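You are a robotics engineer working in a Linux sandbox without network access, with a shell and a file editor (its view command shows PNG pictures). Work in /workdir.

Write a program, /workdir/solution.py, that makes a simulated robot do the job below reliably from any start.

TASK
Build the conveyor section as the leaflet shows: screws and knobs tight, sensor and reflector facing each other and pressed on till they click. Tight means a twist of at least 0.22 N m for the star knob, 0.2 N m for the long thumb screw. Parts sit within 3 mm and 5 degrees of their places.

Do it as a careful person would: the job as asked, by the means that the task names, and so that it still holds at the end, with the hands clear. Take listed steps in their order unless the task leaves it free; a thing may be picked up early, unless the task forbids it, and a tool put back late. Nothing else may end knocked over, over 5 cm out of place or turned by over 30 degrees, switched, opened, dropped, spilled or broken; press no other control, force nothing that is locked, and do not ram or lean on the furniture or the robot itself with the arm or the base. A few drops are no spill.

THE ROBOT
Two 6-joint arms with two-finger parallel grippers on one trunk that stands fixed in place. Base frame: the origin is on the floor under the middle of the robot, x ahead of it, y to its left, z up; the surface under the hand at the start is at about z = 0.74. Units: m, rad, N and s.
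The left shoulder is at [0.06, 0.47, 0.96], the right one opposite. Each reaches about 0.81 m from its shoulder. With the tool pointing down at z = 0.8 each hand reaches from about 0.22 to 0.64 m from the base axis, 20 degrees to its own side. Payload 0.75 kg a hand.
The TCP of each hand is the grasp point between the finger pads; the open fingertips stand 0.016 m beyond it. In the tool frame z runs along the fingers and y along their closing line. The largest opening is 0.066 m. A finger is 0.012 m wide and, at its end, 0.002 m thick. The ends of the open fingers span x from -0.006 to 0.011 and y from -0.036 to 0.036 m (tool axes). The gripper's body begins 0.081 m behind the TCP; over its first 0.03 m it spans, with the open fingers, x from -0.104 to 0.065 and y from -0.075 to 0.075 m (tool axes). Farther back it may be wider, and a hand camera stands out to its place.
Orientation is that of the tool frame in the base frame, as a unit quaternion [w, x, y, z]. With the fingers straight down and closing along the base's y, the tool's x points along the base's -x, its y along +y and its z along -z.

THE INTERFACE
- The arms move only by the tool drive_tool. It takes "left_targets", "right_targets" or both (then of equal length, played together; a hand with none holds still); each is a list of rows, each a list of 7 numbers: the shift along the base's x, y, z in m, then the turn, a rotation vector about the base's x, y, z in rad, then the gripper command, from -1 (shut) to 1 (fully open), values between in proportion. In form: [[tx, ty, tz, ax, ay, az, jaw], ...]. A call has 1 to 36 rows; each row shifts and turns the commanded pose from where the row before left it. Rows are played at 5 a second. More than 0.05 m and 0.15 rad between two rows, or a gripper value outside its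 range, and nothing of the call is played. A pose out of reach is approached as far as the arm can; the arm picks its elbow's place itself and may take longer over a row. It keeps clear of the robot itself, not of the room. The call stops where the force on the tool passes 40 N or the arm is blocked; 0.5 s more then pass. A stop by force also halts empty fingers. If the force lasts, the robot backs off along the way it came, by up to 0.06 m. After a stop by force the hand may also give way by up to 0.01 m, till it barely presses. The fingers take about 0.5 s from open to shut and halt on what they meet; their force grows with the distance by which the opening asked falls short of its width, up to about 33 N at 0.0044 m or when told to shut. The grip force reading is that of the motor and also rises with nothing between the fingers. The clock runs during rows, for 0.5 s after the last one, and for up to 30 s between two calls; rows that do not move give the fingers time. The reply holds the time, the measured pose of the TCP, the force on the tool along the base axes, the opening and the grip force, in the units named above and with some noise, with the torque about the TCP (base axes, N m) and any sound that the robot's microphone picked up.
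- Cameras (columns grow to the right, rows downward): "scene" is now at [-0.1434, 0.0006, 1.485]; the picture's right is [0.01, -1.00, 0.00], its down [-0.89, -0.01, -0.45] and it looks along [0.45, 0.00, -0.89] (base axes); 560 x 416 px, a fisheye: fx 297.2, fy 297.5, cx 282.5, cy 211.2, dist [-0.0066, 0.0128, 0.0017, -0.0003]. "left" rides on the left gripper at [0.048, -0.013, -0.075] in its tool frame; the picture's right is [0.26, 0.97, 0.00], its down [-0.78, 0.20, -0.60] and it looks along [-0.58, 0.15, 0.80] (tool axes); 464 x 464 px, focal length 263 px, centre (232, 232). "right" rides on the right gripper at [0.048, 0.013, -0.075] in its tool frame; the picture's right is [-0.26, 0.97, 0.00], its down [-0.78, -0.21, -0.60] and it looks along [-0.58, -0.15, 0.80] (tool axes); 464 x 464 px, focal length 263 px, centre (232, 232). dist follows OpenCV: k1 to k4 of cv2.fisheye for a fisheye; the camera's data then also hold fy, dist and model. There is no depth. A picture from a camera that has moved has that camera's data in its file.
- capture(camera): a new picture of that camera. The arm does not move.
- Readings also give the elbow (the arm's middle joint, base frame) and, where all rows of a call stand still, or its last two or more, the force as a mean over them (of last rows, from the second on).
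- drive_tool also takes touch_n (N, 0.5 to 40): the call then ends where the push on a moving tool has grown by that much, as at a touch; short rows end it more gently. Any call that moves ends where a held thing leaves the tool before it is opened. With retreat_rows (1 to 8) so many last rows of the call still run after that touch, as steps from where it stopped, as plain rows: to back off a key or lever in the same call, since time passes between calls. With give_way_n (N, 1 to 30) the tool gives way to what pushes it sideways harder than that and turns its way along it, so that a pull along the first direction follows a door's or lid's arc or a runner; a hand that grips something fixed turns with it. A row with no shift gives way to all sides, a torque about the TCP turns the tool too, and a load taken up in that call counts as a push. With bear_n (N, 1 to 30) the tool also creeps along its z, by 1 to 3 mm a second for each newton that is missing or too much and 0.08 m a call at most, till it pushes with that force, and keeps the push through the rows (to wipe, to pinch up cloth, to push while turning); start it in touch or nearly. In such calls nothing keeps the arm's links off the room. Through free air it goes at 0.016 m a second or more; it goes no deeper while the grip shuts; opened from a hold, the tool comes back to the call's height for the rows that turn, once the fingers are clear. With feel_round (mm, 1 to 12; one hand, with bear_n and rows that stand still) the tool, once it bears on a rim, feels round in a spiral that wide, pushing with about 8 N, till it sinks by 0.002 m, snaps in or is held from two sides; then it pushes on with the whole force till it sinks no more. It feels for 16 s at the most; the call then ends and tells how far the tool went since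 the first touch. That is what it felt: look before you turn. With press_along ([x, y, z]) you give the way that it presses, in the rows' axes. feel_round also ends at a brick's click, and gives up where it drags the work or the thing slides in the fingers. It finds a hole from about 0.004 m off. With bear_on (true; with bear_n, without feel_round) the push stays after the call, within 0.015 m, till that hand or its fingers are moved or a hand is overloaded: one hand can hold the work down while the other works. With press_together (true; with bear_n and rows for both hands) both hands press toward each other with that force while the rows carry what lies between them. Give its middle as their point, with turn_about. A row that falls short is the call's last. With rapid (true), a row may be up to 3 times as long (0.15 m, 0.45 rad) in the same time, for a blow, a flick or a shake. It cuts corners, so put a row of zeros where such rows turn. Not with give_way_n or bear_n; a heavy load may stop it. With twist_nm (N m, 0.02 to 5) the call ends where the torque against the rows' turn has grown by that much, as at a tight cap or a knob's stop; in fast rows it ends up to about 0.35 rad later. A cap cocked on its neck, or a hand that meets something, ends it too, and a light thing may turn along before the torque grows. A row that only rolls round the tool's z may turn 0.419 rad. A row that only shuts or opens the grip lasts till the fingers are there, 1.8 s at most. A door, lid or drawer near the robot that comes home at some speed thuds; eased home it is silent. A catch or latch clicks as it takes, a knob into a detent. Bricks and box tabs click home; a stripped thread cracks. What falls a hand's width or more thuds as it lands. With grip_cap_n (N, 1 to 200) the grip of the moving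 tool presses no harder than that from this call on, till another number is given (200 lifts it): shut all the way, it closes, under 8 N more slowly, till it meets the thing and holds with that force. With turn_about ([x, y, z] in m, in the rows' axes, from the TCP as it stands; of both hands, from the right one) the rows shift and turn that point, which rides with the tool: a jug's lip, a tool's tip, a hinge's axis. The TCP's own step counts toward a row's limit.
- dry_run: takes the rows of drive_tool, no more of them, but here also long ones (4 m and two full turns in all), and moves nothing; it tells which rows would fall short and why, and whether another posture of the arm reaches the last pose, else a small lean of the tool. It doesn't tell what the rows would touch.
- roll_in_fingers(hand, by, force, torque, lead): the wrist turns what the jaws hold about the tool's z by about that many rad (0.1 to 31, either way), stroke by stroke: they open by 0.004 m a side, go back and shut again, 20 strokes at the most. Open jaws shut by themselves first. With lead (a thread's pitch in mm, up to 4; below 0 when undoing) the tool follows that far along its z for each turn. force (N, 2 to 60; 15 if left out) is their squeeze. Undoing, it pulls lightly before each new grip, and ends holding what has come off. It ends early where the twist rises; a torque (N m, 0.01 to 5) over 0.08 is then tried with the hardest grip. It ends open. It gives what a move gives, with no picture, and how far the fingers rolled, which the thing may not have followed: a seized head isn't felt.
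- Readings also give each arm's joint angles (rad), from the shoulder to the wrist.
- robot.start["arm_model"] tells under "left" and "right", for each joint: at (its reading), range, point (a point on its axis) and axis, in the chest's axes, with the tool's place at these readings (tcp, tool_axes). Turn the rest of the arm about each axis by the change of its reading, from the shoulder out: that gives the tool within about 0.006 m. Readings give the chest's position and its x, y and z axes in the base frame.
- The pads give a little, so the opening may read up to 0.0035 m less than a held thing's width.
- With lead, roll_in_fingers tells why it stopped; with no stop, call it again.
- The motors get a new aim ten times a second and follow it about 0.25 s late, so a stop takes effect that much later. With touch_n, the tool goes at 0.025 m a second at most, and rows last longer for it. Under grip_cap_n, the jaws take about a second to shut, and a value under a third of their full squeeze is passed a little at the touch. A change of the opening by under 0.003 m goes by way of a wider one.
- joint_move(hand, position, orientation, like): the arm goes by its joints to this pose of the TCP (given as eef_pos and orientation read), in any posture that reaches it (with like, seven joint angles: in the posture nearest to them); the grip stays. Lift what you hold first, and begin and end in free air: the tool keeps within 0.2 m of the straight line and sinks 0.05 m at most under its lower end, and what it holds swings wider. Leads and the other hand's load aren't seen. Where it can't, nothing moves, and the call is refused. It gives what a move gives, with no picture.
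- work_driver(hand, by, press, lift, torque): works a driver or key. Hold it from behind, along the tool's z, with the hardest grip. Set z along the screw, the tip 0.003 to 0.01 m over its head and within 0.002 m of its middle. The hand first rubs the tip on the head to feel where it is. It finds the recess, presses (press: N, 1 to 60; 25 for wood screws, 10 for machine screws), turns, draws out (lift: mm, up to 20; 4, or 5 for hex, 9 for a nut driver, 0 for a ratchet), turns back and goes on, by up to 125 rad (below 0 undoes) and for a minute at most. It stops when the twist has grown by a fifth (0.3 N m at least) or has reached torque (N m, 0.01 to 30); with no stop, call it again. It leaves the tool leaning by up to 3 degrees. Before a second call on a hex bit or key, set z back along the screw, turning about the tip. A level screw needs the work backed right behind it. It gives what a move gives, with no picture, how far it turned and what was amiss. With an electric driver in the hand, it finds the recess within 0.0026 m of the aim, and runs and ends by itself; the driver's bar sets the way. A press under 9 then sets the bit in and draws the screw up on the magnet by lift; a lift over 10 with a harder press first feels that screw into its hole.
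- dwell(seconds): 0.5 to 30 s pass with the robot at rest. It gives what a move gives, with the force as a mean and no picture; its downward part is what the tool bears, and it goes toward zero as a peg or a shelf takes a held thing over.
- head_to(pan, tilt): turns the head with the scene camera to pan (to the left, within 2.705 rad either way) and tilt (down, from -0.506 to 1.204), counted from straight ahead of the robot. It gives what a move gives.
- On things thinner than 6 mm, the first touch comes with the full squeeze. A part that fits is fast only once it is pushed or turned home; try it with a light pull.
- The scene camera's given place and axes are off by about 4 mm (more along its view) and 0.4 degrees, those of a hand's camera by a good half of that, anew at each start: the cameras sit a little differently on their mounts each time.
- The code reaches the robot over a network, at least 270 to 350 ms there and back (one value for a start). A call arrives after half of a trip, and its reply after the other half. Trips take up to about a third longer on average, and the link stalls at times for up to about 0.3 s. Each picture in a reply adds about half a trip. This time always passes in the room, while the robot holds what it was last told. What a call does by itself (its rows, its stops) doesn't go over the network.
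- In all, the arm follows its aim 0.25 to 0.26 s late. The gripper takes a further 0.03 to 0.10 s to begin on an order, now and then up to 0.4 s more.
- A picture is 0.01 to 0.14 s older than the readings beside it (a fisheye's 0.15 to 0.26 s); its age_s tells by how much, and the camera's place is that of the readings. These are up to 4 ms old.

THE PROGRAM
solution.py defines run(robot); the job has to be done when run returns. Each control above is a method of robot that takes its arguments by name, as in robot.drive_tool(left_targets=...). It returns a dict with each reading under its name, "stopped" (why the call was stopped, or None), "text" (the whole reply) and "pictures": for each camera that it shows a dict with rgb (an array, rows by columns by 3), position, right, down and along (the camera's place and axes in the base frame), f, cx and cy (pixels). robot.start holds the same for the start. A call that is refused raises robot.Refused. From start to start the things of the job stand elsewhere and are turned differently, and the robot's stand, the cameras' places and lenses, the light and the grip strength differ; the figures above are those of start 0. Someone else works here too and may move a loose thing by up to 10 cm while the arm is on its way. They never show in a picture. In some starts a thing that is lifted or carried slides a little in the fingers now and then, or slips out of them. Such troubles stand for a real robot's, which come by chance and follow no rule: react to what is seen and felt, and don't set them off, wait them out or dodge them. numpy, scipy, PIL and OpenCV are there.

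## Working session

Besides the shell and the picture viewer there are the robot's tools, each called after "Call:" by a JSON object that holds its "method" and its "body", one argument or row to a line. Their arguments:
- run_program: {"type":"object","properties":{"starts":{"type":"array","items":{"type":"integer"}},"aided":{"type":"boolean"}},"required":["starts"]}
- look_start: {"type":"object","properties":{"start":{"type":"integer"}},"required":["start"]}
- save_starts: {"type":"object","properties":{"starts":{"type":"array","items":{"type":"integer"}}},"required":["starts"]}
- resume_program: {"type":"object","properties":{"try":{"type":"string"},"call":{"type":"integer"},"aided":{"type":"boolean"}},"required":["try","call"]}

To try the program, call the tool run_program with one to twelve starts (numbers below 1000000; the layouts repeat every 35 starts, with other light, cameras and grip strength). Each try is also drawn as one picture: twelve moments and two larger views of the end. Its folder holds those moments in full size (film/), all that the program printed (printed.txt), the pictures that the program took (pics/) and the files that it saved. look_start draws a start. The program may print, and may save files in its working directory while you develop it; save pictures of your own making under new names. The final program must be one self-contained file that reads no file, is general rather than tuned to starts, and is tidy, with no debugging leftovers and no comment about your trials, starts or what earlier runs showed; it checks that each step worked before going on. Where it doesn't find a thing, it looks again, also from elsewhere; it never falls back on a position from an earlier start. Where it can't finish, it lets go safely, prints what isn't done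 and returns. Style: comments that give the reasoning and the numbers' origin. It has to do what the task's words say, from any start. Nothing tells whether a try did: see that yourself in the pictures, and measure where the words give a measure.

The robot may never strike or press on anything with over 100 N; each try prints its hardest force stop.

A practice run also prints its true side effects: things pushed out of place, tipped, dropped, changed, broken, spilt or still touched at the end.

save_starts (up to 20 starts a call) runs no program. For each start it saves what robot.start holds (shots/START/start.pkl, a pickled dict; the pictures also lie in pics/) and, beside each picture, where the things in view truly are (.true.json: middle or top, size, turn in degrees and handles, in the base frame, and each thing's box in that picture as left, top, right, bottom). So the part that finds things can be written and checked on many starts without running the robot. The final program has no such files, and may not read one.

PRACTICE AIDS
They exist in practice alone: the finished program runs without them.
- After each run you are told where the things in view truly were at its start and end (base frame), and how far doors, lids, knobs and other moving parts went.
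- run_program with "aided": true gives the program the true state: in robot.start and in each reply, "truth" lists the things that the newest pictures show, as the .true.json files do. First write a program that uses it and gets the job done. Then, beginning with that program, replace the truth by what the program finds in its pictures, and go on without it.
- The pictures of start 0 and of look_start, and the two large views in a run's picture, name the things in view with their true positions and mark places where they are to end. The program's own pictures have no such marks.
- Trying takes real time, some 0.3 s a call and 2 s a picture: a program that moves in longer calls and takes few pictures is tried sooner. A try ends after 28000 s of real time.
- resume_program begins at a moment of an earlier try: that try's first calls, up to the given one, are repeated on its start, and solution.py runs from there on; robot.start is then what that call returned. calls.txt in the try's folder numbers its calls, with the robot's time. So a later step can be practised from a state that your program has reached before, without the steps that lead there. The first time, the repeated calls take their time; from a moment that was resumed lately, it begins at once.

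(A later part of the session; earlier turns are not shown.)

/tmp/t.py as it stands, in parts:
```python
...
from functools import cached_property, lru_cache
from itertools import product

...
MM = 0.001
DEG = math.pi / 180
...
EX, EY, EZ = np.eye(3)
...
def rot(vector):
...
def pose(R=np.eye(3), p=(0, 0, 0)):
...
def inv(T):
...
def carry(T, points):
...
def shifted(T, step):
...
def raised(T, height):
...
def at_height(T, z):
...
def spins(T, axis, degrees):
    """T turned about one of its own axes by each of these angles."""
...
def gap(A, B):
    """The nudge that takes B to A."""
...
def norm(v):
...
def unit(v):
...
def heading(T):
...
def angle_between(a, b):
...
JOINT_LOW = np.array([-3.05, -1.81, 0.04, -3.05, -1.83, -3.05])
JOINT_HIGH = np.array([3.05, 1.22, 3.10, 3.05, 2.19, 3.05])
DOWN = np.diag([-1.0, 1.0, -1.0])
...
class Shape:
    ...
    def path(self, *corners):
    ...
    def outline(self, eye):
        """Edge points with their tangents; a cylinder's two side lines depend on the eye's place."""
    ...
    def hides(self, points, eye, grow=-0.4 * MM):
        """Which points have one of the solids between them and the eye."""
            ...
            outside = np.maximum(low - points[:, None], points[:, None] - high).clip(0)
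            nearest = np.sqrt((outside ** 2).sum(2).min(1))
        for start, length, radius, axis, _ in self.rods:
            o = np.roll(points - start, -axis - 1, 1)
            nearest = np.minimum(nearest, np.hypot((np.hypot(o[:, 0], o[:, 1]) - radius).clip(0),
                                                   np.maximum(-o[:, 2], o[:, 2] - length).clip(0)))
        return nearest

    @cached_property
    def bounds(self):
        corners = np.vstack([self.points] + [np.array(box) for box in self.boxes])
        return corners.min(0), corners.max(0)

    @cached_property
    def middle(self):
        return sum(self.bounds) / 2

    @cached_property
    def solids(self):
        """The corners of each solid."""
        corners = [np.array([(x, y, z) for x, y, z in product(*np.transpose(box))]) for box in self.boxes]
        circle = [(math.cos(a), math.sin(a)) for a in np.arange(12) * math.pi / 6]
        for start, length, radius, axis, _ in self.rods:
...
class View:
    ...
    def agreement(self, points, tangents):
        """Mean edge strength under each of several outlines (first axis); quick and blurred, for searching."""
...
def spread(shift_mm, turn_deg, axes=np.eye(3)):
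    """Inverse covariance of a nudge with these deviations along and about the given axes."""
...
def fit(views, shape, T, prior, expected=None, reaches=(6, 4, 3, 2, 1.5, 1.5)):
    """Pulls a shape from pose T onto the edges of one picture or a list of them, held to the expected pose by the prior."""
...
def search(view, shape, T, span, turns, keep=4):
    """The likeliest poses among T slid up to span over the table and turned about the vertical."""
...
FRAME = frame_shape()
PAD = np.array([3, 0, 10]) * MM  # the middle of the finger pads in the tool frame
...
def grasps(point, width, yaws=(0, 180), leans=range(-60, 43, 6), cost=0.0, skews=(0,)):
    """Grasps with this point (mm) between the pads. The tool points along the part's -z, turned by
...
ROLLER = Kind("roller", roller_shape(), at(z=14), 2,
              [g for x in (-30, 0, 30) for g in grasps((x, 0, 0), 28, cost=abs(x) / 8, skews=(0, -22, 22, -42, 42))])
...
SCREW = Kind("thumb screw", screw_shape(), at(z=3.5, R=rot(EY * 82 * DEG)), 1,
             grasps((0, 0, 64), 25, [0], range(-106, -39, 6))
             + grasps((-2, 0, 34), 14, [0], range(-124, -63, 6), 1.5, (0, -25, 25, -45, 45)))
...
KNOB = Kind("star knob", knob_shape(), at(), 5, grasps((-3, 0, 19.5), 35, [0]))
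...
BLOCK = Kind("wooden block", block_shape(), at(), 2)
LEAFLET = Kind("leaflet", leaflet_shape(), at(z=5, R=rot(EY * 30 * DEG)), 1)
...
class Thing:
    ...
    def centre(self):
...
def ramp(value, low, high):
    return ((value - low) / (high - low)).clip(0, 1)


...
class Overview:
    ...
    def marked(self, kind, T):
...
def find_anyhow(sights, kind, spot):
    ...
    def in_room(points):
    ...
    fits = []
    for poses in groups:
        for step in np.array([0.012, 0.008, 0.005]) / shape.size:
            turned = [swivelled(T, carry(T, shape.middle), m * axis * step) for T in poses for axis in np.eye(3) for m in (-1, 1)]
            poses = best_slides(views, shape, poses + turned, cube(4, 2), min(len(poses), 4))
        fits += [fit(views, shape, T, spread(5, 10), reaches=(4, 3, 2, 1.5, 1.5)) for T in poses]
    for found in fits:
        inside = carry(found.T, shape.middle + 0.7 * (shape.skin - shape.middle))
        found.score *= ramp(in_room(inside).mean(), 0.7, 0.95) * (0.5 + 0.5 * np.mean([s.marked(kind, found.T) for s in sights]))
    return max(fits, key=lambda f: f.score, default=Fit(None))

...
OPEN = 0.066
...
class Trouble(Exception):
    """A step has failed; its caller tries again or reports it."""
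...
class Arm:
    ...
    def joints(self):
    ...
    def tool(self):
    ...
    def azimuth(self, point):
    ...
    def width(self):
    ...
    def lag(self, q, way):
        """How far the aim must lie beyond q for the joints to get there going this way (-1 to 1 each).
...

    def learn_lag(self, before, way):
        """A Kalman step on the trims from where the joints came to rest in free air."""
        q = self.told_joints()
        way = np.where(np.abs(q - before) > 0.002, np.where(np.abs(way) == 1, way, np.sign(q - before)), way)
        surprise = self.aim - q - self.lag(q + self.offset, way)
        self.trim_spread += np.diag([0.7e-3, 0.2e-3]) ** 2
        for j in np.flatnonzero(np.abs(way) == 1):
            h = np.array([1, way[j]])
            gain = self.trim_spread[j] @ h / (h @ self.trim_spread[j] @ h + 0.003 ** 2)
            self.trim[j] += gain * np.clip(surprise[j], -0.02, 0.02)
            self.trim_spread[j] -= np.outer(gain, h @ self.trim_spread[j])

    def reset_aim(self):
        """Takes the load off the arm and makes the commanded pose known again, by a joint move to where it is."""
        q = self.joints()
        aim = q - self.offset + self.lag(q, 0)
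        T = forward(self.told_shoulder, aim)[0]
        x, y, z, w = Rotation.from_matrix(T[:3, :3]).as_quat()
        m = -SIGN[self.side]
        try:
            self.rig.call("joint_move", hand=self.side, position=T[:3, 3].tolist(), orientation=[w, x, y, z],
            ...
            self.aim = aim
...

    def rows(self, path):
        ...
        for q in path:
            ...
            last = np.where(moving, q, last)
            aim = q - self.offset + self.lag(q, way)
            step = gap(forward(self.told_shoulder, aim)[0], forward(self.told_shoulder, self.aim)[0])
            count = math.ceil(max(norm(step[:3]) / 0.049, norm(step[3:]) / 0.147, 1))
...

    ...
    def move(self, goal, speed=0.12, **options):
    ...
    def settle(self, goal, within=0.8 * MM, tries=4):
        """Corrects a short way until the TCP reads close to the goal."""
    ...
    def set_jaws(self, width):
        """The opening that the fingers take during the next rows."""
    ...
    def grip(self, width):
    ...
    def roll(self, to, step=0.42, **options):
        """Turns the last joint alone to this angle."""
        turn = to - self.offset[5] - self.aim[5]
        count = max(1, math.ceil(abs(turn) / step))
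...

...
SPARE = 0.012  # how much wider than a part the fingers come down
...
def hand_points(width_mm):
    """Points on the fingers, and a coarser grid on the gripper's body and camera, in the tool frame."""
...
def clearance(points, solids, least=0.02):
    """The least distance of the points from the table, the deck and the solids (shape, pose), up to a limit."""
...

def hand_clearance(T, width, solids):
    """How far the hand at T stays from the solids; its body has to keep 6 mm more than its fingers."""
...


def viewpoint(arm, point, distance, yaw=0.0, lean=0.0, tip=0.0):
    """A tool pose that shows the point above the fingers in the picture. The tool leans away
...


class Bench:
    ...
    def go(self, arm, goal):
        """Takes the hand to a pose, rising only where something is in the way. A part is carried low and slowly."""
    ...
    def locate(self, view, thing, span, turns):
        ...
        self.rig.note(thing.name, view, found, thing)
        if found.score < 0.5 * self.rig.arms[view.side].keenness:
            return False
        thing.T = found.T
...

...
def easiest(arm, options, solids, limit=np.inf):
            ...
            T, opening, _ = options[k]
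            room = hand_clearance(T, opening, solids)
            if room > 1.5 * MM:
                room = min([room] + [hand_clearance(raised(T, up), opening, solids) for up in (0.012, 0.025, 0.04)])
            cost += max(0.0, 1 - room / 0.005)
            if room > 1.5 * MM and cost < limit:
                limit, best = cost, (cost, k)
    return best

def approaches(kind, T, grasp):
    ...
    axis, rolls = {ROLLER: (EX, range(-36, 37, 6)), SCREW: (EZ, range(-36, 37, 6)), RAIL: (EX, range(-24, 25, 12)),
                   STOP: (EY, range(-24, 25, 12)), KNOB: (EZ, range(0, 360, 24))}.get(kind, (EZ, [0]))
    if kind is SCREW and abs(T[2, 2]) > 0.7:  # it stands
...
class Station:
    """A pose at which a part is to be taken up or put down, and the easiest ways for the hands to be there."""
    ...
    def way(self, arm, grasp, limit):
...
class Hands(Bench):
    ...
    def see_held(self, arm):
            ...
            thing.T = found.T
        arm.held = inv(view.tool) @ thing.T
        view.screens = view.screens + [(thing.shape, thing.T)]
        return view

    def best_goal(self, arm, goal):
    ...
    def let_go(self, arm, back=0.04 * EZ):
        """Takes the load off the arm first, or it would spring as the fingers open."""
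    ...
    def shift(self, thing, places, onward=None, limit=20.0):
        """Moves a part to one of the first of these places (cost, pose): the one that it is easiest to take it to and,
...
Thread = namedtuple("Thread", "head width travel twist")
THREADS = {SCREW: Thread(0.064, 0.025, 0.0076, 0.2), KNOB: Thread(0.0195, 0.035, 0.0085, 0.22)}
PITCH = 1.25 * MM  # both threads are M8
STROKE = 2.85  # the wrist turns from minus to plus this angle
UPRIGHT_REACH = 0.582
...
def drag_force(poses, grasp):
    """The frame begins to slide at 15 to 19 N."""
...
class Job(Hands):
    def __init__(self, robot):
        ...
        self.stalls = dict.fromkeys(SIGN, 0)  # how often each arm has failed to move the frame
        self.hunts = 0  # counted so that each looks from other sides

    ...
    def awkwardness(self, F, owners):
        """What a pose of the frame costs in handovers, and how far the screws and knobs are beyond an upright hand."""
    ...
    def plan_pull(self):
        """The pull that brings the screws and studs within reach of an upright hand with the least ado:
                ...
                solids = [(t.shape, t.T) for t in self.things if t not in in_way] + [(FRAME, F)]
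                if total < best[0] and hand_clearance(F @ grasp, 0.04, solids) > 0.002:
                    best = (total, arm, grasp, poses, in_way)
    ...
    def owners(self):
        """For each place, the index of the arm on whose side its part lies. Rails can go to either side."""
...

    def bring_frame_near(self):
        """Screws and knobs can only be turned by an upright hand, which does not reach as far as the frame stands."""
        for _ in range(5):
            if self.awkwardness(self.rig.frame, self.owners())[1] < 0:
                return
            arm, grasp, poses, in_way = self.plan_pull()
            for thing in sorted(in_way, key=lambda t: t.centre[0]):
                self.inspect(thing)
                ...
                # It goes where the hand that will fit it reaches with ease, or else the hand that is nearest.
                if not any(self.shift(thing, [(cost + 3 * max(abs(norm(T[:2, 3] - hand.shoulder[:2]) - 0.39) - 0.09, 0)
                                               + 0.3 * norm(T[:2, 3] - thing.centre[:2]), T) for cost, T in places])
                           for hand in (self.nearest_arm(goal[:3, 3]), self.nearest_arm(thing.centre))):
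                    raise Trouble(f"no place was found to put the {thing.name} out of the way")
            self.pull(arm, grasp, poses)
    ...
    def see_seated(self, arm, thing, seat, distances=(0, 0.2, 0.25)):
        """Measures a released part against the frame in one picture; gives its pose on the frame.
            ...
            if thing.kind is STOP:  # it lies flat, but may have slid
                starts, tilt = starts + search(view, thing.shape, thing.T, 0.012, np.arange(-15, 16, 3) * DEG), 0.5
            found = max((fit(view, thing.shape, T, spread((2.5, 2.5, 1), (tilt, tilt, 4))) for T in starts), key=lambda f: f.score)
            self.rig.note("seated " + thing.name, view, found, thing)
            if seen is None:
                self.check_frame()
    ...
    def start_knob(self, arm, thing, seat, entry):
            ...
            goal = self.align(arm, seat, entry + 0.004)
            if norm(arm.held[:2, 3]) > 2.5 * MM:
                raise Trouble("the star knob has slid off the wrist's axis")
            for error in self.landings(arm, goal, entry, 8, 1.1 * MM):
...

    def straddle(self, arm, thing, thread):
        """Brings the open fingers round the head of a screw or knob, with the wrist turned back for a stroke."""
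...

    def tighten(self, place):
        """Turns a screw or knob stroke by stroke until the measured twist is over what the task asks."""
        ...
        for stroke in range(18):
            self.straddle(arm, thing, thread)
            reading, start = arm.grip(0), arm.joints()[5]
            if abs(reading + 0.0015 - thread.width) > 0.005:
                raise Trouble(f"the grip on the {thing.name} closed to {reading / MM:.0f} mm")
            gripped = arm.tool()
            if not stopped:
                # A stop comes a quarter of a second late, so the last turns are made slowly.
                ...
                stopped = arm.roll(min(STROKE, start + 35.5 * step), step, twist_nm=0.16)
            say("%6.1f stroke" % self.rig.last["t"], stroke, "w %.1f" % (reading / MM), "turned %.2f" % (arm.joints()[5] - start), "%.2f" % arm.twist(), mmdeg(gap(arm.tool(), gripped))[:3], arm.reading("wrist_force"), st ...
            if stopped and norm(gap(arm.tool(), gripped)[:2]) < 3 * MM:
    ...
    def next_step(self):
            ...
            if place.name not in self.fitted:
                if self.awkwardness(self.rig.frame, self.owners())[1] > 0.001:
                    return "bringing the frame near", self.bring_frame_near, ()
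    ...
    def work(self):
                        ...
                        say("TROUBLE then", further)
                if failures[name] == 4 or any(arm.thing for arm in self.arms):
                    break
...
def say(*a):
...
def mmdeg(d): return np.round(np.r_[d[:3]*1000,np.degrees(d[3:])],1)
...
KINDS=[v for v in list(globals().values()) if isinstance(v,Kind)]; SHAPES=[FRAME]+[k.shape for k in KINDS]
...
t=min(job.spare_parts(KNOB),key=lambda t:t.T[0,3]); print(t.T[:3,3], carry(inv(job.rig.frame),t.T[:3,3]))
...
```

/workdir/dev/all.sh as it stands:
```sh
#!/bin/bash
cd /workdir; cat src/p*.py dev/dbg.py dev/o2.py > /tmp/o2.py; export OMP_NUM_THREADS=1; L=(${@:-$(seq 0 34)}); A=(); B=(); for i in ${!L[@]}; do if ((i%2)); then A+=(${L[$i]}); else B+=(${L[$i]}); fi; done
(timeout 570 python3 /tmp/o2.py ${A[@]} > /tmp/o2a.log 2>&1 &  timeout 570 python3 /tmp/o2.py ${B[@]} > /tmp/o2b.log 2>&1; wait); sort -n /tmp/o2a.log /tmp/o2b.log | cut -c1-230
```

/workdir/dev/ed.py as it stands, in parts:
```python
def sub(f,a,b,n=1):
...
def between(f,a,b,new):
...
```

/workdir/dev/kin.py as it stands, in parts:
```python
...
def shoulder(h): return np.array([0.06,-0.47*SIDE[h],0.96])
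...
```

```bash
cd /workdir; awk '/checkpoint.*fitting the reflector/{c++} c>=1' runs/032_start1028/log.txt | grep -vE "merit|guess|lead" | cut -c1-150 | head -150
```

```text
== checkpoint 819 fitting the reflector t=1605
1614.3 p180 reflector right score 0.64 n 163 [-0.6  0.  -0.1 -0.  -0.  -0.7]
shift reflector [ 0.29 -0.11  0.74] 180 right 0.98 26
1629.0 p181 reflector right score 0.71 n 166 [ 0.3  0.3 -0.6 -0.  -0.1  1.9]
  grip 23.1 of 24.0 [-1.6 -1.9 -6.1 -0.4  0.2 -0.2]
   slid? 0.77 0.78 96 [ 0.9  0.1  0.5 -0.1  0.2  0.4]
1640.4 p182 held reflector right score 0.77 n 103 [-0.6 -0.8 -0.4  0.1  0.  -0.2]
   slid? 0.58 0.77 101 [ 2.7  0.3  2.6 -0.1  2.4  0.2]
1646.2 p183 held reflector right score 0.77 n 101 [-2.1  0.3 -3.1  0.1  2.4 -0.1]
  set down [0.8 2.  0.8 0.3 2.1 0.3]
1667.2 p184 reflector left score 0.77 n 155 [ 1.5 -1.8  0.2  0.   0.1 -0.8]
plan reflector left 4.45 -18 33
1671.1 p185 reflector left score 0.82 n 149 [-0.6  0.4  0.7  0.1  0.1  1.7]
  grip 19.1 of 21.0 [-0.4  0.1 -0.8 -0.1  0.1 -0. ]
   slid? 0.81 0.83 93 [ 0.6  0.  -0.6 -0.   0.3 -0.1]
1681.2 p186 held reflector left score 0.81 n 93 [0.  0.5 0.1 0.2 0.  0.1]
   slid? 0.77 0.76 93 [ 0.2  0.3  0.2 -0.   0.5  0.3]
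1685.7 p187 held reflector left score 0.77 n 92 [ 0.2  0.2 -0.1  0.1 -0.1 -0.2]
1685.7 p188 frame left score 0.87 n 27 [ 0.1 -0.2  0.  -0.  -0.   0. ]
  align [ -1.7  -0.7 -16.6   0.    0.    0.1] lean 18
   slid? 0.74 0.74 92 [ 0.3 -0.  -0.5  0.  -0.2 -0.3]
1689.2 p189 held reflector left score 0.74 n 92 [0.  0.3 0.  0.1 0.1 0.2]
1689.2 p190 frame left score 0.85 n 27 [ 0.  -0.3  0.1 -0.  -0.   0. ]
  align [  1.3  -1.1 -17.   -0.2  -0.4  -0.3] lean 18
   peck 0 [0. 0.] [ 0.7  0.7  6.4 -0.1 -0.   0.3]
  down [ 0.  -0.1  0.2 -0.1 -0.1 -0.1] [ 1.  -0.3  6.7]
1701.4 p191 frame left score 0.65 n 46 [-0. -0.  0. -0.  0. -0.]
1701.4 p192 seated reflector left score 0.76 n 135 [-0.2  1.3  0.   0.3  0.3  0.1]
  eye ['snap', 'pop'] 0.1
TROUBLE fitting the reflector the reflector is not fast and square on its pin
== checkpoint 878 fitting the reflector t=1709
1711.9 p193 reflector left score 0.77 n 157 [ 0.4  1.  -0.2  0.  -0.   0.4]
plan reflector left 4.07 -18 36
1716.2 p194 reflector left score 0.75 n 155 [ 0.   0.   0.   0.1  0.1 -0.5]
  grip 23.0 of 24.0 [-0.3  0.1  0.5 -0.1 -0.2 -0.1]
   slid? 0.75 0.76 112 [-0.2  0.2  0.3  0.   0.4  0.5]
1726.2 p195 held reflector left score 0.75 n 112 [ 0.2  0.2  0.1  0.1  0.1 -0.3]
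   slid? 0.73 0.74 112 [-0.2  0.2  0.2  0.1  0.4  0.5]
1728.3 p196 held reflector left score 0.73 n 112 [ 0.2  0.1  0.1  0.1  0.1 -0.3]
1728.3 p197 frame left score 0.69 n 65 [-0.5  0.3 -0.1 -0.   0.1  0.1]
  align [ -0.2   0.7 -22.    0.1   0.2   0.1] lean 18
   slid? 0.75 0.77 113 [-0.2  0.2  0.4  0.2  0.6  0.5]
1731.5 p198 held reflector left score 0.75 n 112 [ 0.2  0.1  0.1  0.   0.1 -0.3]
1731.5 p199 frame left score 0.65 n 51 [ 0.  -0.1 -0.  -0.   0.1  0. ]
  align [  0.3  -2.4 -14.6  -0.1  -0.2  -0. ] lean 18
   peck 0 [0. 0.] [0.7 0.8 3.6 0.3 0.1 0. ]
  down [ 0.4 -0.   2.1  0.2 -0.1  0.2] [-0.8  1.4  0.7]
1744.4 p200 frame left score 0.47 n 47 [ 0.1  0.1 -0.  -0.   0.   0. ]
1744.4 p201 seated reflector left score 0.80 n 154 [ 0.1  0.8 -0.2  0.1  1.4  0.1]
1747.7 p202 frame left score 0.71 n 187 [ 0.4  1.2 -0.1 -0.1  0.   0.1]
1750.4 p203 frame left score 0.70 n 57 [ 0.  -0.3  0.1 -0.  -0.   0. ]
1750.4 p204 seated reflector left score 0.74 n 157 [ 0.2 -0.3 -0.1  0.2  0.5  0.5]
  eye ['snap'] 0.5
== checkpoint 908 fitting the light sensor t=1750
1758.8 p205 light sensor right score 0.61 n 122 [-2.  -0.2 -0.2 -0.   0.  -2.3]
plan light sensor right 0.66 -6 36
1762.2 p206 light sensor right score 0.61 n 125 [ 0.2  0.  -0.6  0.  -0.   0.1]
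  grip 22.8 of 24.0 [ 0.2  1.1 -0.   0.1 -0.   0.3]
   slid? 0.60 0.77 85 [ 0.1 -0.1  2.7 -0.1  0.9 -0.3]
1772.2 p207 held light sensor right score 0.77 n 85 [ 0.2  0.  -2.7 -0.3  0.8  0.3]
   slid? 0.77 0.78 85 [-0.1  0.1 -0.1 -0.1 -0.2  0.2]
1779.2 p208 held light sensor right score 0.77 n 84 [ 0.1  0.  -0.   0.1 -0.1 -0.1]
1779.2 p209 frame right score 0.61 n 107 [ 0.3  0.8 -0.  -0.   0.   0. ]
  align [  1.9   2.  -17.1  -0.1  -0.2  -0.1] lean 7
   slid? 0.69 0.70 84 [-0.2 -0.   0.2 -0.1 -0.1 -0. ]
1782.4 p210 held light sensor right score 0.69 n 84 [ 0.1 -0.  -0.   0.1 -0.1  0. ]
1782.4 p211 frame right score 0.62 n 106 [ 0.   0.3  0.  -0.   0.   0. ]
  align [ -1.4  -2.7 -19.1  -0.5   0.2  -0.2] lean 7
   peck 0 [0. 0.] [ 0.1 -0.7  4.  -0.1  0.   0.1]
  down [ 0.3 -0.4 -0.7 -0.2 -0.1  0.2] [2.2 1.9 8.6]
1794.6 p212 frame right score 0.64 n 122 [ 0.1  0.4 -0.1 -0.1  0.   0. ]
1794.6 p213 seated light sensor right score 0.78 n 114 [ 0.9 -0.7 -0.5 -0.1 -0.2  1.1]
  eye ['snap', 'pop'] 1.1
TROUBLE fitting the light sensor the light sensor is not fast and square on its pin
== checkpoint 940 fitting the light sensor t=1802
1813.1 p214 light sensor left score 0.77 n 122 [-0.3 -0.9 -0.2 -0.   0.   1.8]
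plan light sensor left 0.12 0 36
1817.2 p215 light sensor left score 0.86 n 115 [ 0.2  0.1 -0.4  0.   0.  -1.9]
  grip 23.1 of 24.0 [ 0.1  0.2 -0.5  0.1 -0.1 -0. ]
   slid? 0.85 0.90 73 [-0.7  0.2 -1.  -0.1  0.7 -0.1]
1825.3 p216 held light sensor left score 0.85 n 73 [1.1 0.2 0.4 0.1 0.5 0.1]
   slid? 0.85 0.90 73 [-0.8  0.2 -1.  -0.1  0.6 -0.1]
1827.3 p217 held light sensor left score 0.85 n 73 [1.1 0.2 0.4 0.1 0.4 0.1]
1827.3 p218 frame left score 0.54 n 110 [-0.5 -1.  -0.  -0.   0.1 -0. ]
  align [ -0.1   0.2 -19.3  -0.1   0.3   0. ] lean 0
   slid? 0.85 0.90 73 [-0.8  0.2 -1.1 -0.1  0.6 -0.1]
1830.5 p219 held light sensor left score 0.85 n 73 [1.1 0.2 0.4 0.1 0.4 0.1]
1830.5 p220 frame left score 0.52 n 95 [-0.3 -0.6  0.  -0.   0.1 -0. ]
  align [  0.7  -0.1 -16.1  -0.1  -0.1   0. ] lean 0
   peck 0 [0. 0.] [ 0.6  0.4  7.3 -0.1 -0.2 -0. ]
  down [ 0.6 -0.1 -0.7  0.  -0.1  0.1] [ 0.1 -0.5  4.1]
1844.1 p221 frame left score 0.59 n 119 [ 0.  -0.5  0.1  0.1  0.1 -0.1]
1844.1 p222 seated light sensor left score 0.89 n 118 [ 0.5  0.3 -0.3 -0.5 -0.1 -0. ]
  eye ['snap'] -0.0
```

```bash
cd /workdir; grep -hE "hunt" runs/03[012]_start*/log.txt | cut -c1-120 | awk '{print}' | head -70; python3 - <<'E'
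import pickle
s=pickle.load(open('/workdir/shots/0/start.pkl','rb')) if __import__('os').path.exists('/workdir/shots/0/start.pkl') else None
import glob
if s is None: s=pickle.load(open(glob.glob('/workdir/shots/*/start.pkl')[0],'rb'))
for side in ('left','right'):
    m=s['arm_model'][side]
    print(side,[j['range'] for j in m['joints']] if 'joints' in m else m)
E
```

```text
 885.4 p143 hunt thumb screw right score 0.35 n 108 [0. 0. 0. 0. 0. 0.]
1143.6 p186 hunt thumb screw right score 0.23 n 42 [0. 0. 0. 0. 0. 0.]
1189.4 p190 hunt thumb screw right score 0.19 n 78 [0. 0. 0. 0. 0. 0.]
1242.2 p194 hunt thumb screw left score 0.35 n 110 [0. 0. 0. 0. 0. 0.]
1482.2 p237 hunt thumb screw right score 0.39 n 265 [0. 0. 0. 0. 0. 0.]
1753.2 p285 hunt thumb screw right score 0.42 n 92 [0. 0. 0. 0. 0. 0.]
 902.8 p154 hunt thumb screw right score 0.32 n 48 [0. 0. 0. 0. 0. 0.]
1143.7 p197 hunt thumb screw left score 0.62 n 301 [0. 0. 0. 0. 0. 0.]
1371.9 p238 hunt thumb screw right score 0.28 n 430 [0. 0. 0. 0. 0. 0.]
1604.4 p281 hunt thumb screw left score 0.19 n 375 [0. 0. 0. 0. 0. 0.]
1649.7 p285 hunt thumb screw left score 0.20 n 303 [0. 0. 0. 0. 0. 0.]
1693.2 p289 hunt thumb screw left score 0.25 n 410 [0. 0. 0. 0. 0. 0.]
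1927.2 p332 hunt thumb screw left score 0.56 n 12 [0. 0. 0. 0. 0. 0.]
2168.9 p379 hunt thumb screw left score 0.36 n 100 [0. 0. 0. 0. 0. 0.]
2214.0 p383 hunt thumb screw left score 0.32 n 112 [0. 0. 0. 0. 0. 0.]
2258.2 p387 hunt thumb screw left score 0.49 n 28 [0. 0. 0. 0. 0. 0.]
2494.8 p434 hunt thumb screw left score 0.19 n 246 [0. 0. 0. 0. 0. 0.]
2541.0 p438 hunt thumb screw left score 0.32 n 120 [0. 0. 0. 0. 0. 0.]
2584.6 p442 hunt thumb screw left score 0.22 n 410 [0. 0. 0. 0. 0. 0.]
2805.0 p485 hunt thumb screw left score 0.20 n 455 [0. 0. 0. 0. 0. 0.]
2850.8 p489 hunt thumb screw left score 0.26 n 94 [0. 0. 0. 0. 0. 0.]
2894.3 p493 hunt thumb screw left score 0.23 n 360 [0. 0. 0. 0. 0. 0.]
3122.3 p536 hunt thumb screw left score 0.23 n 392 [0. 0. 0. 0. 0. 0.]
3168.6 p540 hunt thumb screw left score 0.28 n 104 [0. 0. 0. 0. 0. 0.]
3212.4 p544 hunt thumb screw left score 0.27 n 36 [0. 0. 0. 0. 0. 0.]
left {'at': [0.89815, 0.25656, 0.0, 1.34303, 0.00087, 1.56556, 0.89291], 'range': [[-3.05433, 3.05433], [-1.81514, 1.22173], [0.0, 0.0], [0.03491, 3.10669], [-3.05433, 3.05433], [-1.8326, 2.19911], [-3.05433, 3.05433]], 'point': [[0.06, 0.47, -0.048], [0.06, 0.47, 0.0], [0.06, 0.47, 0.0], [0.1433, 0.3654, 0.2751], [0.2679, 0.2091, 0.2693], [0.3302, 0.1309, 0.2664], [0.3286, 0.1327, 0.1617]], 'axis': [[0.0, 0.0, -1.0], [0.7821, 0.6231, 0.0], [0.0, 0.0, 0.0], [0.7821, 0.6231, 0.0], [-0.6228, 0.7818, 0.0288], [0.7821, 0.6231, -0.0008], [0.0153, -0.0178, 0.9997]], 'slides': [False, False, False, False, False, False, False], 'tcp': [0.3272, 0.1344, 0.0668], 'tool_axes': [[-0.9999, 0.0042, 0.0146], [0.0045, 0.9998, 0.0178], [-0.0145, 0.0178, -0.9997]]}
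right {'at': [0.8964, 0.24086, 0.0, 1.25576, 0.00209, 1.66679, 0.89186], 'range': [[-3.05433, 3.05433], [-1.81514, 1.22173], [0.0, 0.0], [0.03491, 3.10669], [-3.05433, 3.05433], [-1.8326, 2.19911], [-3.05433, 3.05433]], 'point': [[0.06, -0.47, -0.0481], [0.06, -0.47, 0.0], [0.06, -0.47, 0.0], [0.1408, -0.3689, 0.2771], [0.2653, -0.2131, 0.292], [0.3276, -0.1353, 0.2994], [0.326, -0.1369, 0.1947]], 'axis': [[0.0, 0.0, 1.0], [-0.7811, 0.6244, 0.0], [0.0, 0.0, 0.0], [-0.7811, 0.6244, 0.0], [0.6227, 0.7789, 0.0742], [-0.7812, 0.6243, 0.0021], [-0.0152, -0.0157, -0.9998]], 'slides': [False, False, False, False, False, False, False], 'tcp': [0.3246, -0.1384, 0.0997], 'tool_axes': [[-0.9999, -0.0038, 0.0145], [-0.004, 0.9999, -0.0156], [-0.0144, -0.0157, -0.9998]]}
```

```bash
cd /workdir; grep -hE "p[0-9]+ (thumb screw|star knob|roller|guide rail|end stop|light sensor|reflector) (left|right) score" runs/032_start*/log.txt | awk '{name=$3; if($4!="left"&&$4!="right")name=name" "$4; for(i=1;i<=NF;i++) if($i=="n") n=$(i+1); a[name]=a[name]" "n} END{for(k in a) print k":"a[k]}' | python3 -c "
import sys,numpy as np
for l in sys.stdin:
    k,v=l.split(':'); v=np.array(v.split(),int); print(k,len(v),np.sort(v)[:14],np.percentile(v,[25,50,75]))
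"
```

```text
thumb screw 79 [  0   0  12  15  21  54  98 100 111 118 125 128 129 130] [134.5 149.  149. ]
reflector 30 [129 132 136 137 137 137 139 139 140 145 146 149 150 150] [139.25 152.   155.  ]
light sensor 20 [115 122 122 123 124 124 124 125 125 127 134 146 148 151] [124.   130.5  152.25]
star knob 66 [149 149 149 149 149 149 150 150 150 150 150 150 151 151] [151. 152. 152.]
end stop 30 [158 160 166 167 171 175 185 186 186 188 193 205 208 212] [186. 224. 240.]
roller 152 [ 46  54  94  96  99 100 100 101 101 101 102 102 102 103] [104.  114.5 144. ]
guide rail 89 [112 126 179 180 180 181 181 181 183 183 183 183 183 184] [184. 191. 273.]
```

```bash
cd /workdir; cat dev/ed.py; cat > /tmp/e1.py <<'E'
exec(open('/workdir/dev/ed.py').read())
P2,P3,P4,P5,P6,P7,P8=[f'/workdir/src/{n}.py' for n in ('p2_vision','p3_parts','p4_overview','p5_robot','p6_bench','p7_hands','p8_job')]
# 1 mount
between(P5,'        grid = np.arange(-3, 3.1, 0.75) * MM\n','        view.blind = blind\n','''        grid = np.arange(-8.25, 8.3, 0.75) * MM  # it sits up to 6 mm from its given place
        slides = np.array([(x, y, z) for x in grid for y in grid for z in grid[::2]])
        scores = view.agreement(lines.points + slides[:, None], lines.tangents)
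        eye = self.told_mount[:3, 3]
        lines.points = lines.points - eye  # so that the fit turns about the camera
        for _ in range(5):
            slide = slides[np.argmax(scores)]
            scores[np.linalg.norm(slides - slide, axis=1) < 2.5 * MM] = -1
            found = fit(view, lines, pose(p=eye + slide), spread(2.5, 0.2), pose(p=eye), (5, 3, 2, 1.5, 1.0, 1.0))
            if found.score > self.mount_score:
                self.mount, self.mount_score = inv(found.T @ pose(p=-eye)) @ self.told_mount, found.score
        say("   mount", self.side, "%.2f" % self.mount_score, mmdeg(gap(self.mount, self.told_mount)))
''')
E
python3 /tmp/e1.py; sed -n '/def find_mount/,/# -- moving/p' src/p5_robot.py
```

```text
def sub(f,a,b,n=1):
    f='/workdir/src/'+f; s=open(f).read(); assert s.count(a)>=1,(f,a); open(f,'w').write(s.replace(a,b) if n==0 else s.replace(a,b,n))
def between(f,a,b,new):
    f='/workdir/src/'+f; s=open(f).read(); i=s.index(a); j=s.index(b,i+1) if b else len(s); open(f,'w').write(s[:i]+new+s[j:])
    def find_mount(self, view):
        """Finds how the camera sits on the hand from where the fingers appear in its picture."""
        lines, blind = finger_lines(view.width), view.blind
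        view.blind, view.T = np.zeros_like(blind), self.told_mount
        grid = np.arange(-3, 3.1, 0.75) * MM
        slides = np.array([(x, y, z) for x in grid for y in grid for z in grid[::2] * 1.3])
        best = slides[np.argmax(view.agreement(lines.points + slides[:, None], lines.tangents))]
        eye = self.told_mount[:3, 3]
        lines.points = lines.points - eye  # so that the fit turns about the camera
        found = fit(view, lines, pose(p=eye + best), spread(1.7, 0.2), pose(p=eye), (5, 3, 2, 1.5, 1.0, 1.0))
        if found.score > self.mount_score:
            self.mount, self.mount_score = inv(found.T @ pose(p=-eye)) @ self.told_mount, found.score
        view.blind = blind
        self.place_view(view)

    # -- movingTraceback (most recent call last):
  File "/tmp/e1.py", line 4, in <module>
    between(P5,'        grid = np.arange(-3, 3.1, 0.75) * MM\n','        view.blind = blind\n','''        grid = np.arange(-8.25, 8.3, 0.75) * MM  # it sits up to 6 mm from its given place
    ~~~~~~~^^^^^^^^^^^^^^^^^^^^^^^^^^^^^^^^^^^^^^^^^^^^^^^^^^^^^^^^^^^^^^^^^^^^^^^^^^^^^^^^^^^^^^^^^^^^^^^^^^^^^^^^^^^^^^^^^^^^^^^^^^^^^^^^^^^^^^^^^^^^^^^^^^^^^^^^^^^^^^^^^^^^^^^^^^^^^^^^^
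            slides = np.array([(x, y, z) for x in grid for y in grid for z in grid[::2]])
            ^^^^^^^^^^^^^^^^^^^^^^^^^^^^^^^^^^^^^^^^^^^^^^^^^^^^^^^^^^^^^^^^^^^^^^^^^^^^^
    ...<9 lines>...
            say("   mount", self.side, "%.2f" % self.mount_score, mmdeg(gap(self.mount, self.told_mount)))
            ^^^^^^^^^^^^^^^^^^^^^^^^^^^^^^^^^^^^^^^^^^^^^^^^^^^^^^^^^^^^^^^^^^^^^^^^^^^^^^^^^^^^^^^^^^^^^^
    ''')
    ^^^^
  File "<string>", line 4, in between
FileNotFoundError: [Errno 2] No such file or directory: '/workdir/src//workdir/src/p5_robot.py'
```

```bash
cd /workdir; cat > /tmp/e1.py <<'E'
exec(open('/workdir/dev/ed.py').read())
P2,P3,P4,P5,P6,P7,P8=[f'{n}.py' for n in ('p2_vision','p3_parts','p4_overview','p5_robot','p6_bench','p7_hands','p8_job')]
# 1 mount
between(P5,'        grid = np.arange(-3, 3.1, 0.75) * MM\n','        view.blind = blind\n','''        grid = np.arange(-8.25, 8.3, 0.75) * MM  # it sits up to 6 mm from its given place
        slides = np.array([(x, y, z) for x in grid for y in grid for z in grid[::2]])
        scores = view.agreement(lines.points + slides[:, None], lines.tangents)
        eye = self.told_mount[:3, 3]
        lines.points = lines.points - eye  # so that the fit turns about the camera
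        for _ in range(5):
            slide = slides[np.argmax(scores)]
            scores[np.linalg.norm(slides - slide, axis=1) < 2.5 * MM] = -1
            found = fit(view, lines, pose(p=eye + slide), spread(2.5, 0.2), pose(p=eye), (5, 3, 2, 1.5, 1.0, 1.0))
            if found.score > self.mount_score:
                self.mount, self.mount_score = inv(found.T @ pose(p=-eye)) @ self.told_mount, found.score
        say("   mount", self.side, "%.2f" % self.mount_score, mmdeg(gap(self.mount, self.told_mount)))
''')
# 2 joint limits
sub(P5,'''    def learn_lag(self, before, way):''','''    def aim_for(self, q, way):
        """The joint angles to command for true angles q. An aim past a joint's range would stop every move."""
        return np.clip(q - self.offset + self.lag(q, way), JOINT_LOW + 0.01, JOINT_HIGH - 0.01)

    def learn_lag(self, before, way):''')
sub(P5,'aim = q - self.offset + self.lag(q, 0)\n','aim = self.aim_for(q, 0)\n')
sub(P5,'            aim = q - self.offset + self.lag(q, way)\n','            aim = self.aim_for(q, way)\n')
sub(P5,'turn = to - self.offset[5] - self.aim[5]','turn = self.aim_for(np.r_[self.joints()[:5], to], 0)[5] - self.aim[5]')
sub(P7,'''        arm.held = inv(view.tool) @ thing.T
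''','''        arm.held = inv(view.tool) @ thing.T
        if thing.kind is KNOB:  # the hand is not to follow the turn of its lobes
            arm.held = arm.held @ pose(rot(EZ * -heading(KNOB.grasps[0].tool @ arm.held)))
''')
sub(P8,'''            if norm(arm.held[:2, 3]) > 2.5 * MM:
                raise Trouble("the star knob has slid off the wrist's axis")''','''            if norm(arm.held[:2, 3]) > 2.5 * MM or angle_between(arm.held[:3, 2], -EZ) > 3 * DEG:
                raise Trouble("the star knob has slid off the wrist's axis")''')
sub(P8,'failures[name] == 4','failures[name] == 6')
# 4 hunts and locate: enough of the outline must show
sub(P2,'''    @cached_property
    def skin(self):''','''    @cached_property
    def count(self):
        """The number of outline points; about three fifths of them show from any one side."""
        return len(self.outline(EZ)[0])

    @cached_property
    def skin(self):''')
sub(P4,'''        found.score *= ramp(in_room(inside).mean(), 0.7, 0.95) * (0.5 + 0.5 * np.mean([s.marked(kind, found.T) for s in sights]))
''','''        found.score *= ramp(in_room(inside).mean(), 0.7, 0.95) * ramp(np.float64(found.count / shape.count), 0.2, 0.8)
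        found.score *= 0.5 + 0.5 * np.mean([sight.marked(kind, found.T) for sight in sights])
''')
sub(P6,'''        if found.score < 0.5 * self.rig.arms[view.side].keenness:
            return False''','''        if found.score < 0.5 * self.rig.arms[view.side].keenness or found.count < 0.2 * thing.shape.count:
            return False''')
sub(P4,'    return ((value - low) / (high - low)).clip(0, 1)','    return np.clip((value - low) / (high - low), 0, 1)')
sub(P4,'np.float64(found.count / shape.count)','found.count / shape.count')
E
python3 /tmp/e1.py; cat > /tmp/x.py <<'E'
for k in KINDS: print(k.name,k.shape.count)
print(KNOB.grasps[0].lean, KNOB.grasps[0].tool)
E
cat src/p*.py dev/dbg.py /tmp/x.py > /tmp/t.py; python3 /tmp/t.py
```

```text
roller 184
guide rail 370
end stop 400
thumb screw 184
star knob 203
light sensor 354
reflector 350
frame 1257
wooden block 208
leaflet 144
0 [[-1.    0.    0.    0.  ]
 [ 0.    1.    0.    0.  ]
 [ 0.    0.   -1.    0.03]
 [ 0.    0.    0.    1.  ]]
```

```bash
cd /workdir; cat > /tmp/e2.py <<'E'
exec(open('/workdir/dev/ed.py').read())
P2,P3,P4,P5,P6,P7,P8=[f'{n}.py' for n in ('p2_vision','p3_parts','p4_overview','p5_robot','p6_bench','p7_hands','p8_job')]
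sub(P2,'''        """The number of outline points; about three fifths of them show from any one side."""
        return len(self.outline(EZ)[0])
''','''        """How many outline points show from a slant above."""
        eye = np.array([0.1, 0.1, 0.3])
        return np.sum(~self.hides(self.outline(eye)[0], eye))
''')
sub(P4,'ramp(found.count / shape.count, 0.2, 0.8)','ramp(found.count / shape.count, 0.4, 1.4)')
sub(P6,'found.count < 0.2 * thing.shape.count','found.count < 0.35 * thing.shape.count')
# 5 soft room for the body
between(P6,'def hand_clearance(T, width, solids):','def viewpoint(','''def cramp(T, width, solids):
    """What it costs that the hand at T is close to the solids; infinite if it is too close.
    The arm's few degrees of error move its body more than its fingers, so that needs more room."""
    fingers, body = (clearance(carry(T, points), solids, 0.012) / MM for points in hand_points(round(width / MM)))
    if fingers < 1.5 or body < 4:
        return np.inf
    return max(1 - fingers / 5, (11 - body) / 5, 0) + 2 * max(7.5 - body, 0)


''')
sub(P7,'''            room = hand_clearance(T, opening, solids)
            if room > 1.5 * MM:
                room = min([room] + [hand_clearance(raised(T, up), opening, solids) for up in (0.012, 0.025, 0.04)])
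            cost += max(0.0, 1 - room / 0.005)
            if room > 1.5 * MM and cost < limit:
                limit, best = cost, (cost, k)
''','''            worst = cramp(T, opening, solids)
            if cost + worst < limit:
                worst = max([worst] + [cramp(raised(T, up), opening, solids) for up in (0.012, 0.025, 0.04)])
            if cost + worst < limit:
                limit, best = cost + worst, (cost + worst, k)
''')
sub(P8,'hand_clearance(F @ grasp, 0.04, solids) > 0.002','cramp(F @ grasp, 0.04, solids) < 0.65')
sub(P7,'KNOB: (EZ, range(0, 360, 24))','KNOB: (EZ, range(0, 360, 12))')
# parts that the frame would hem in
sub(P8,'''    def bring_frame_near(self):
        """Screws and knobs can only be turned by an upright hand, which does not reach as far as the frame stands."""
        for _ in range(5):
            if self.awkwardness(self.rig.frame, self.owners())[1] < 0:
                return
            arm, grasp, poses, in_way = self.plan_pull()
''','''    def way_later(self, kind, T, F, limit=6.0):
        """A way to take a part up from T when its turn comes, with the frame standing at F; None if it is hemmed in."""
        built = takewhile(lambda place: place.kind is not kind, self.places)
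        station = Station(kind, T, [(FRAME, F)] + [(place.kind.shape, F @ place.seat) for place in built], True)
        return next(filter(None, (station.way(arm, grasp, limit) for grasp in kind.grasps for arm in self.arms)), None)

    def bring_frame_near(self):
        """Screws and knobs can only be turned by an upright hand, which does not reach as far as the frame stands."""
        self.slack = 0.006  # it is not pulled at again for what the arm's reach has to spare
        for _ in range(5):
            if self.awkwardness(self.rig.frame, self.owners())[1] < 0:
                return
            arm, grasp, poses, in_way = self.plan_pull()
            end = shifted(poses[-1], 0.008 * unit(drag_force(poses, grasp)))  # a pull may go that much too far
            in_way += [t for t in self.things if t.seat is None and t.kind not in (ROLLER, BLOCK, LEAFLET) and t not in in_way
                       and norm(t.centre - end[:3, 3]) < 0.3 and not self.way_later(t.kind, t.T, end)]
''')
sub(P8,'''                if not any(self.shift(thing, [(cost + 3 * max(abs(norm(T[:2, 3] - hand.shoulder[:2]) - 0.39) - 0.09, 0)
                                               + 0.3 * norm(T[:2, 3] - thing.centre[:2]), T) for cost, T in places])
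''','''                if not any(self.shift(thing, [(cost + 3 * max(abs(norm(T[:2, 3] - hand.shoulder[:2]) - 0.39) - 0.09, 0)
                                               + 0.3 * norm(T[:2, 3] - thing.centre[:2]), T) for cost, T in places],
                                      lambda start, limit: self.way_later(start.kind, start.T, end, limit), 6)
''')
sub(P8,'self.owners())[1] > 0.001:','self.owners())[1] > self.slack:')
sub(P8,'''        self.hunts = 0 ''','''        self.slack = 0.001  # how far a screw or knob may be beyond UPRIGHT_REACH
        self.hunts = 0 ''')
sub('p1_math.py','from itertools import product','from itertools import product, takewhile')
# leaning screws
sub(P8,'''                starts, tilt = starts + search(view, thing.shape, thing.T, 0.012, np.arange(-15, 16, 3) * DEG), 0.5
''','''                starts, tilt = starts + search(view, thing.shape, thing.T, 0.012, np.arange(-15, 16, 3) * DEG), 0.5
            if thing.kind is SCREW:  # till its thread has caught, it can lean by 7 degrees in the stop's hole
                starts += [S for turn in np.arange(8) * math.pi / 4 for S in spins(thing.T, rot(EZ * turn) @ EX, (4, 8))]
''')
between(P8,'    def straddle(self, arm, thing, thread):','    def tighten(self, place):','''    def take_head(self, arm, thing, thread):
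        """Grips the head of a screw or knob over its thread, with the wrist turned back for a stroke."""
        def upright(lean=np.zeros(3)):
            head = carry(self.rig.frame @ shifted(thing.seat, lean), (0, 0, thread.head))
            return pose(rot(EZ * (arm.azimuth(head) + STROKE)) @ DOWN, head + EZ * PAD[2])

        def round_head():
            off = gap(arm.tool(), upright())[:3]
            return norm(off[:2]) < 3 * MM and abs(off[2]) < 6 * MM

        lean, ready = np.zeros(3), False
        if round_head():
            arm.reset_aim()
            arm.grip(thread.width + SPARE)
            if gap(arm.tool(), upright())[2] < -1.5 * MM:  # much lower, the fingertips would sweep the stop's wall
                arm.move(at_height(arm.tool(), upright()[2, 3] + MM))
            ready = round_head() and not arm.roll(-STROKE, twist_nm=0.3)
        if not ready:
            # Slipping fingers walk off sideways, and turning back there would sweep the frame along.
            if norm(gap(arm.tool(), upright())[:3]) < 0.025:
                arm.grip_width = OPEN
                self.let_go(arm, 0.03 * EZ)
            arm.set_jaws(thread.width + SPARE)
            self.go(arm, raised(upright(), 0.03))
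            seen = self.see_seated(arm, thing, thing.seat)
            lean = (carry(seen, (0, 0, thread.head)) - carry(thing.seat, (0, 0, thread.head))) * (1, 1, 0)
            if norm(lean) < 3 * MM:  # that is as likely the camera's error, so the difference is split
                thing.seat, lean = shifted(thing.seat, lean / 2), np.zeros(3)
            arm.set_jaws(thread.width + SPARE)
            self.go(arm, raised(upright(lean), 0.03))
            arm.settle(raised(upright(lean), 0.03), 1.2 * MM, 2)
            if arm.move(upright(lean), 0.06):
                raise Trouble(f"the fingers met something on the way down to the {thing.name}")
        arm.settle(upright(lean), 1.5 * MM, 2)
        say("   straddle", mmdeg(gap(arm.tool(), upright(lean)))[:3], "lean", lean / MM, ready)
        reading = arm.grip(0)
        if abs(reading + 0.0015 - thread.width) > 0.005:
            raise Trouble(f"the grip on the {thing.name} closed to {reading / MM:.0f} mm")
        if lean.any():
            arm.move(upright(), 0.03, free=False)

''')
sub(P8,'''            self.straddle(arm, thing, thread)
            reading, start = arm.grip(0), arm.joints()[5]
            if abs(reading + 0.0015 - thread.width) > 0.005:
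                raise Trouble(f"the grip on the {thing.name} closed to {reading / MM:.0f} mm")
            gripped = arm.tool()
''','''            self.take_head(arm, thing, thread)
            start, gripped = arm.joints()[5], arm.tool()
''')
sub(P8,'"w %.1f" % (reading / MM)','"w %.1f" % (arm.width() / MM)')
sub(P8,'Thread(0.064, 0.025','Thread(0.065, 0.025')
E
python3 /tmp/e2.py; grep -n "hand_clearance" src/*.py dev/all.sh dev/off.py; cat src/p*.py dev/dbg.py /tmp/x.py > /tmp/t.py; python3 /tmp/t.py; grep -hE "straddle|stroke|tight" runs/032_start1022/log.txt | cut -c1-170 | head -60
```

```text
roller 161
guide rail 274
end stop 288
thumb screw 124
star knob 156
light sensor 160
reflector 154
frame 1000
wooden block 161
leaflet 42
0 [[-1.    0.    0.    0.  ]
 [ 0.    1.    0.    0.  ]
 [ 0.    0.   -1.    0.03]
 [ 0.    0.    0.    1.  ]]
== checkpoint 430 tightening the far thumb screw t=858
   straddle [-0.4 -0.6  0.2] was [-48.58  43.61   4.76]
 881.3 stroke 0 w 25.0 turned 5.69 -0.03 [-0.3 -0.2 -1.3] [ 1.9 -0.9  8. ] None 
   straddle [ 1.  -0.2  0.1] was [-0.01 -0.   -0.26]
 894.3 stroke 1 w 24.8 turned 5.69 0.02 [-0.1 -0.1 -1.3] [-0.4  0.5  3.6] None 
   straddle [ 0.  -0.   0.4] was [ 0.81 -0.59  0.02]
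 907.4 stroke 2 w 24.4 turned 5.69 0.01 [ 0.1 -0.5 -1.3] [0.3 0.8 7.7] None 
   straddle [-1.3 -0.4 -0.4] was [ 0.53 -0.37  0.57]
 920.5 stroke 3 w 25.0 turned 5.69 -0.00 [-0.3 -1.1 -1.6] [0.6 0.8 8. ] None 
   straddle [-0.8  0.2 -0.7] was [-0.77 -0.26 -0.66]
 932.9 stroke 4 w 24.5 turned 5.70 0.05 [-0.1 -0.8 -1.4] [1.  0.  3.6] None 
   straddle [-0.3 -0.2 -0.3] was [-0.6  -0.06 -0.5 ]
 951.6 stroke 5 w 24.5 turned 4.25 0.02 [ 0.5 -1.5 -1.5] [0.1 0.1 4.5] None 
   straddle [-0.7 -0.9 -0.3] was [ 0.77 -1.19 -0.5 ]
 967.7 stroke 6 w 24.3 turned 4.25 -0.02 [ 0.7 -1.3 -1.1] [-0.8 -0.3  2.9] None 
   straddle [ 0.4 -0.2  0.6] was [ 0.6  -1.15  0.04]
 978.5 stroke 7 w 24.6 turned 1.08 -0.31 [ 0.2  0.2 -0.4] [-1.   1.1 -0.4] stopped in row 10 (left hand): the torqu 
  tight, left 0.0
== checkpoint 491 tightening the near thumb screw t=986
   straddle [0.6 0.3 0.6] was [71.45 -6.03 33.3 ]
 999.5 stroke 0 w 24.3 turned 5.68 0.04 [-0.5 -0.5 -1.5] [-1.9  0.6  4.9] None 
   straddle [-0.6  0.  -0.8] was [-0.13 -0.41 -0.04]
1011.5 stroke 1 w 24.4 turned 5.69 0.00 [ 0.2 -0.  -1.3] [-2.5  1.   4.6] None 
   straddle [ 0.4 -0.3 -0.1] was [ 0.72 -0.44  0.27]
1023.5 stroke 2 w 24.8 turned 5.69 0.01 [-0.2 -0.2 -1.4] [-1.6  0.3  4.1] None 
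   straddle [-0.1 -0.2 -0.1] was [ 0.2  -0.34 -0.42]
1035.5 stroke 3 w 24.9 turned 5.70 -0.00 [-0.2 -0.1 -1.5] [-1.8  0.1  7.7] None 
   straddle [-0.6  0.2 -0.2] was [ 0.   -0.41  0.02]
1047.6 stroke 4 w 24.8 turned 5.69 0.03 [-0.2 -0.8 -1.5] [-2.2  0.5  3.7] None 
   straddle [-0.3 -0.1 -0.1] was [-0.52 -0.46 -0.46]
1064.8 stroke 5 w 24.9 turned 4.26 -0.01 [ 0.6 -1.2 -1.1] [-0.7 -0.7  4.4] None 
   straddle [-0.3 -0.2 -0. ] was [ 0.53 -1.4  -0.12]
1081.0 stroke 6 w 24.7 turned 4.26 -0.02 [ 0.6 -1.3 -1. ] [-1.3  0.5  4.9] None 
   straddle [ 0.1 -0.4 -0.3] was [ 0.66 -1.4   0.22]
1091.5 stroke 7 w 24.5 turned 1.03 -0.26 [ 0.6  0.3 -0.3] [-0.8  0.5 -0.6] stopped in row 10 (left hand): the torqu 
  tight, left 0.0
== checkpoint 645 tightening the far star knob t=1283
   straddle [0.2 0.1 0.2] was [ 0.37 -1.49  0.36]
1298.2 stroke 0 w 33.8 turned 5.68 0.00 [ 0.1 -0.1 -1.3] [-0.7 -0.8  5.9] None 
   straddle [-0.3  1.   0.5] was [-0.21 -1.51  0.05]
1311.8 stroke 1 w 34.8 turned 5.69 0.02 [-0.5 -0.9 -1.7] [-2.2  2.5  4.1] None 
   straddle [ 0.2  0.1 -0.1] was [-2.51 -0.43  0.23]
1324.2 stroke 2 w 33.8 turned 5.69 0.02 [ 0.3 -0.5 -1.8] [ 1.  -0.6  7.5] None 
   straddle [0.4 0.8 0.1] was [-0.4  -1.29 -0.49]
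1338.1 stroke 3 w 32.3 turned 5.68 0.01 [-0.1 -0.2 -1.5] [-3.7  3.3  4.2] None 
   straddle [ 0.6  0.7 -0.8] was [-1.25 -0.89 -0.04]
1359.5 stroke 4 w 33.5 turned 4.25 0.02 [ 0.5 -0.7 -1.3] [-0.6 -0.3  4.9] None 
   straddle [ 0.5 -1.3  1.2] was [-0.51 -1.62 -1.19]
1378.9 stroke 5 w 35.0 turned 4.25 0.02 [ 0.2  0.5 -1.4] [-2.9  1.5  5.1] None 
   straddle [-0.   0.2 -0.9] was [-0.23 -0.86  0.81]
1390.5 stroke 6 w 32.5 turned 1.21 -0.39 [-0.2  0.  -0.4] [ 2.6 -1.2  2.2] stopped in row 11 (left hand): the torqu 
  tight, left 0.8
== checkpoint 746 tightening the near star knob t=1489
   straddle [-0.6 -0.2  0.1] was [-0.82 -0.43 -0.22]
1501.6 stroke 0 w 34.5 turned 5.68 0.04 [ 0.8  0.7 -1.5] [-0.1  0.7  5. ] None 
   straddle [-0.7 -0.6 -0.7] was [-0.23  0.03 -0.4 ]
1514.5 stroke 1 w 33.5 turned 5.69 -0.02 [ 1.1  1.1 -1.9] [0.3 0.4 3.9] None 
   straddle [ 0.2 -0.2 -1.3] was [ 0.46  0.32 -0.76]
1527.3 stroke 2 w 32.2 turned 5.69 -0.01 [ 0.9  0.9 -1.6] [-0.6  0.1  1.8] None 
   straddle [-0.3 -0.6  0.5] was [ 0.03 -0.08 -0.75]
```

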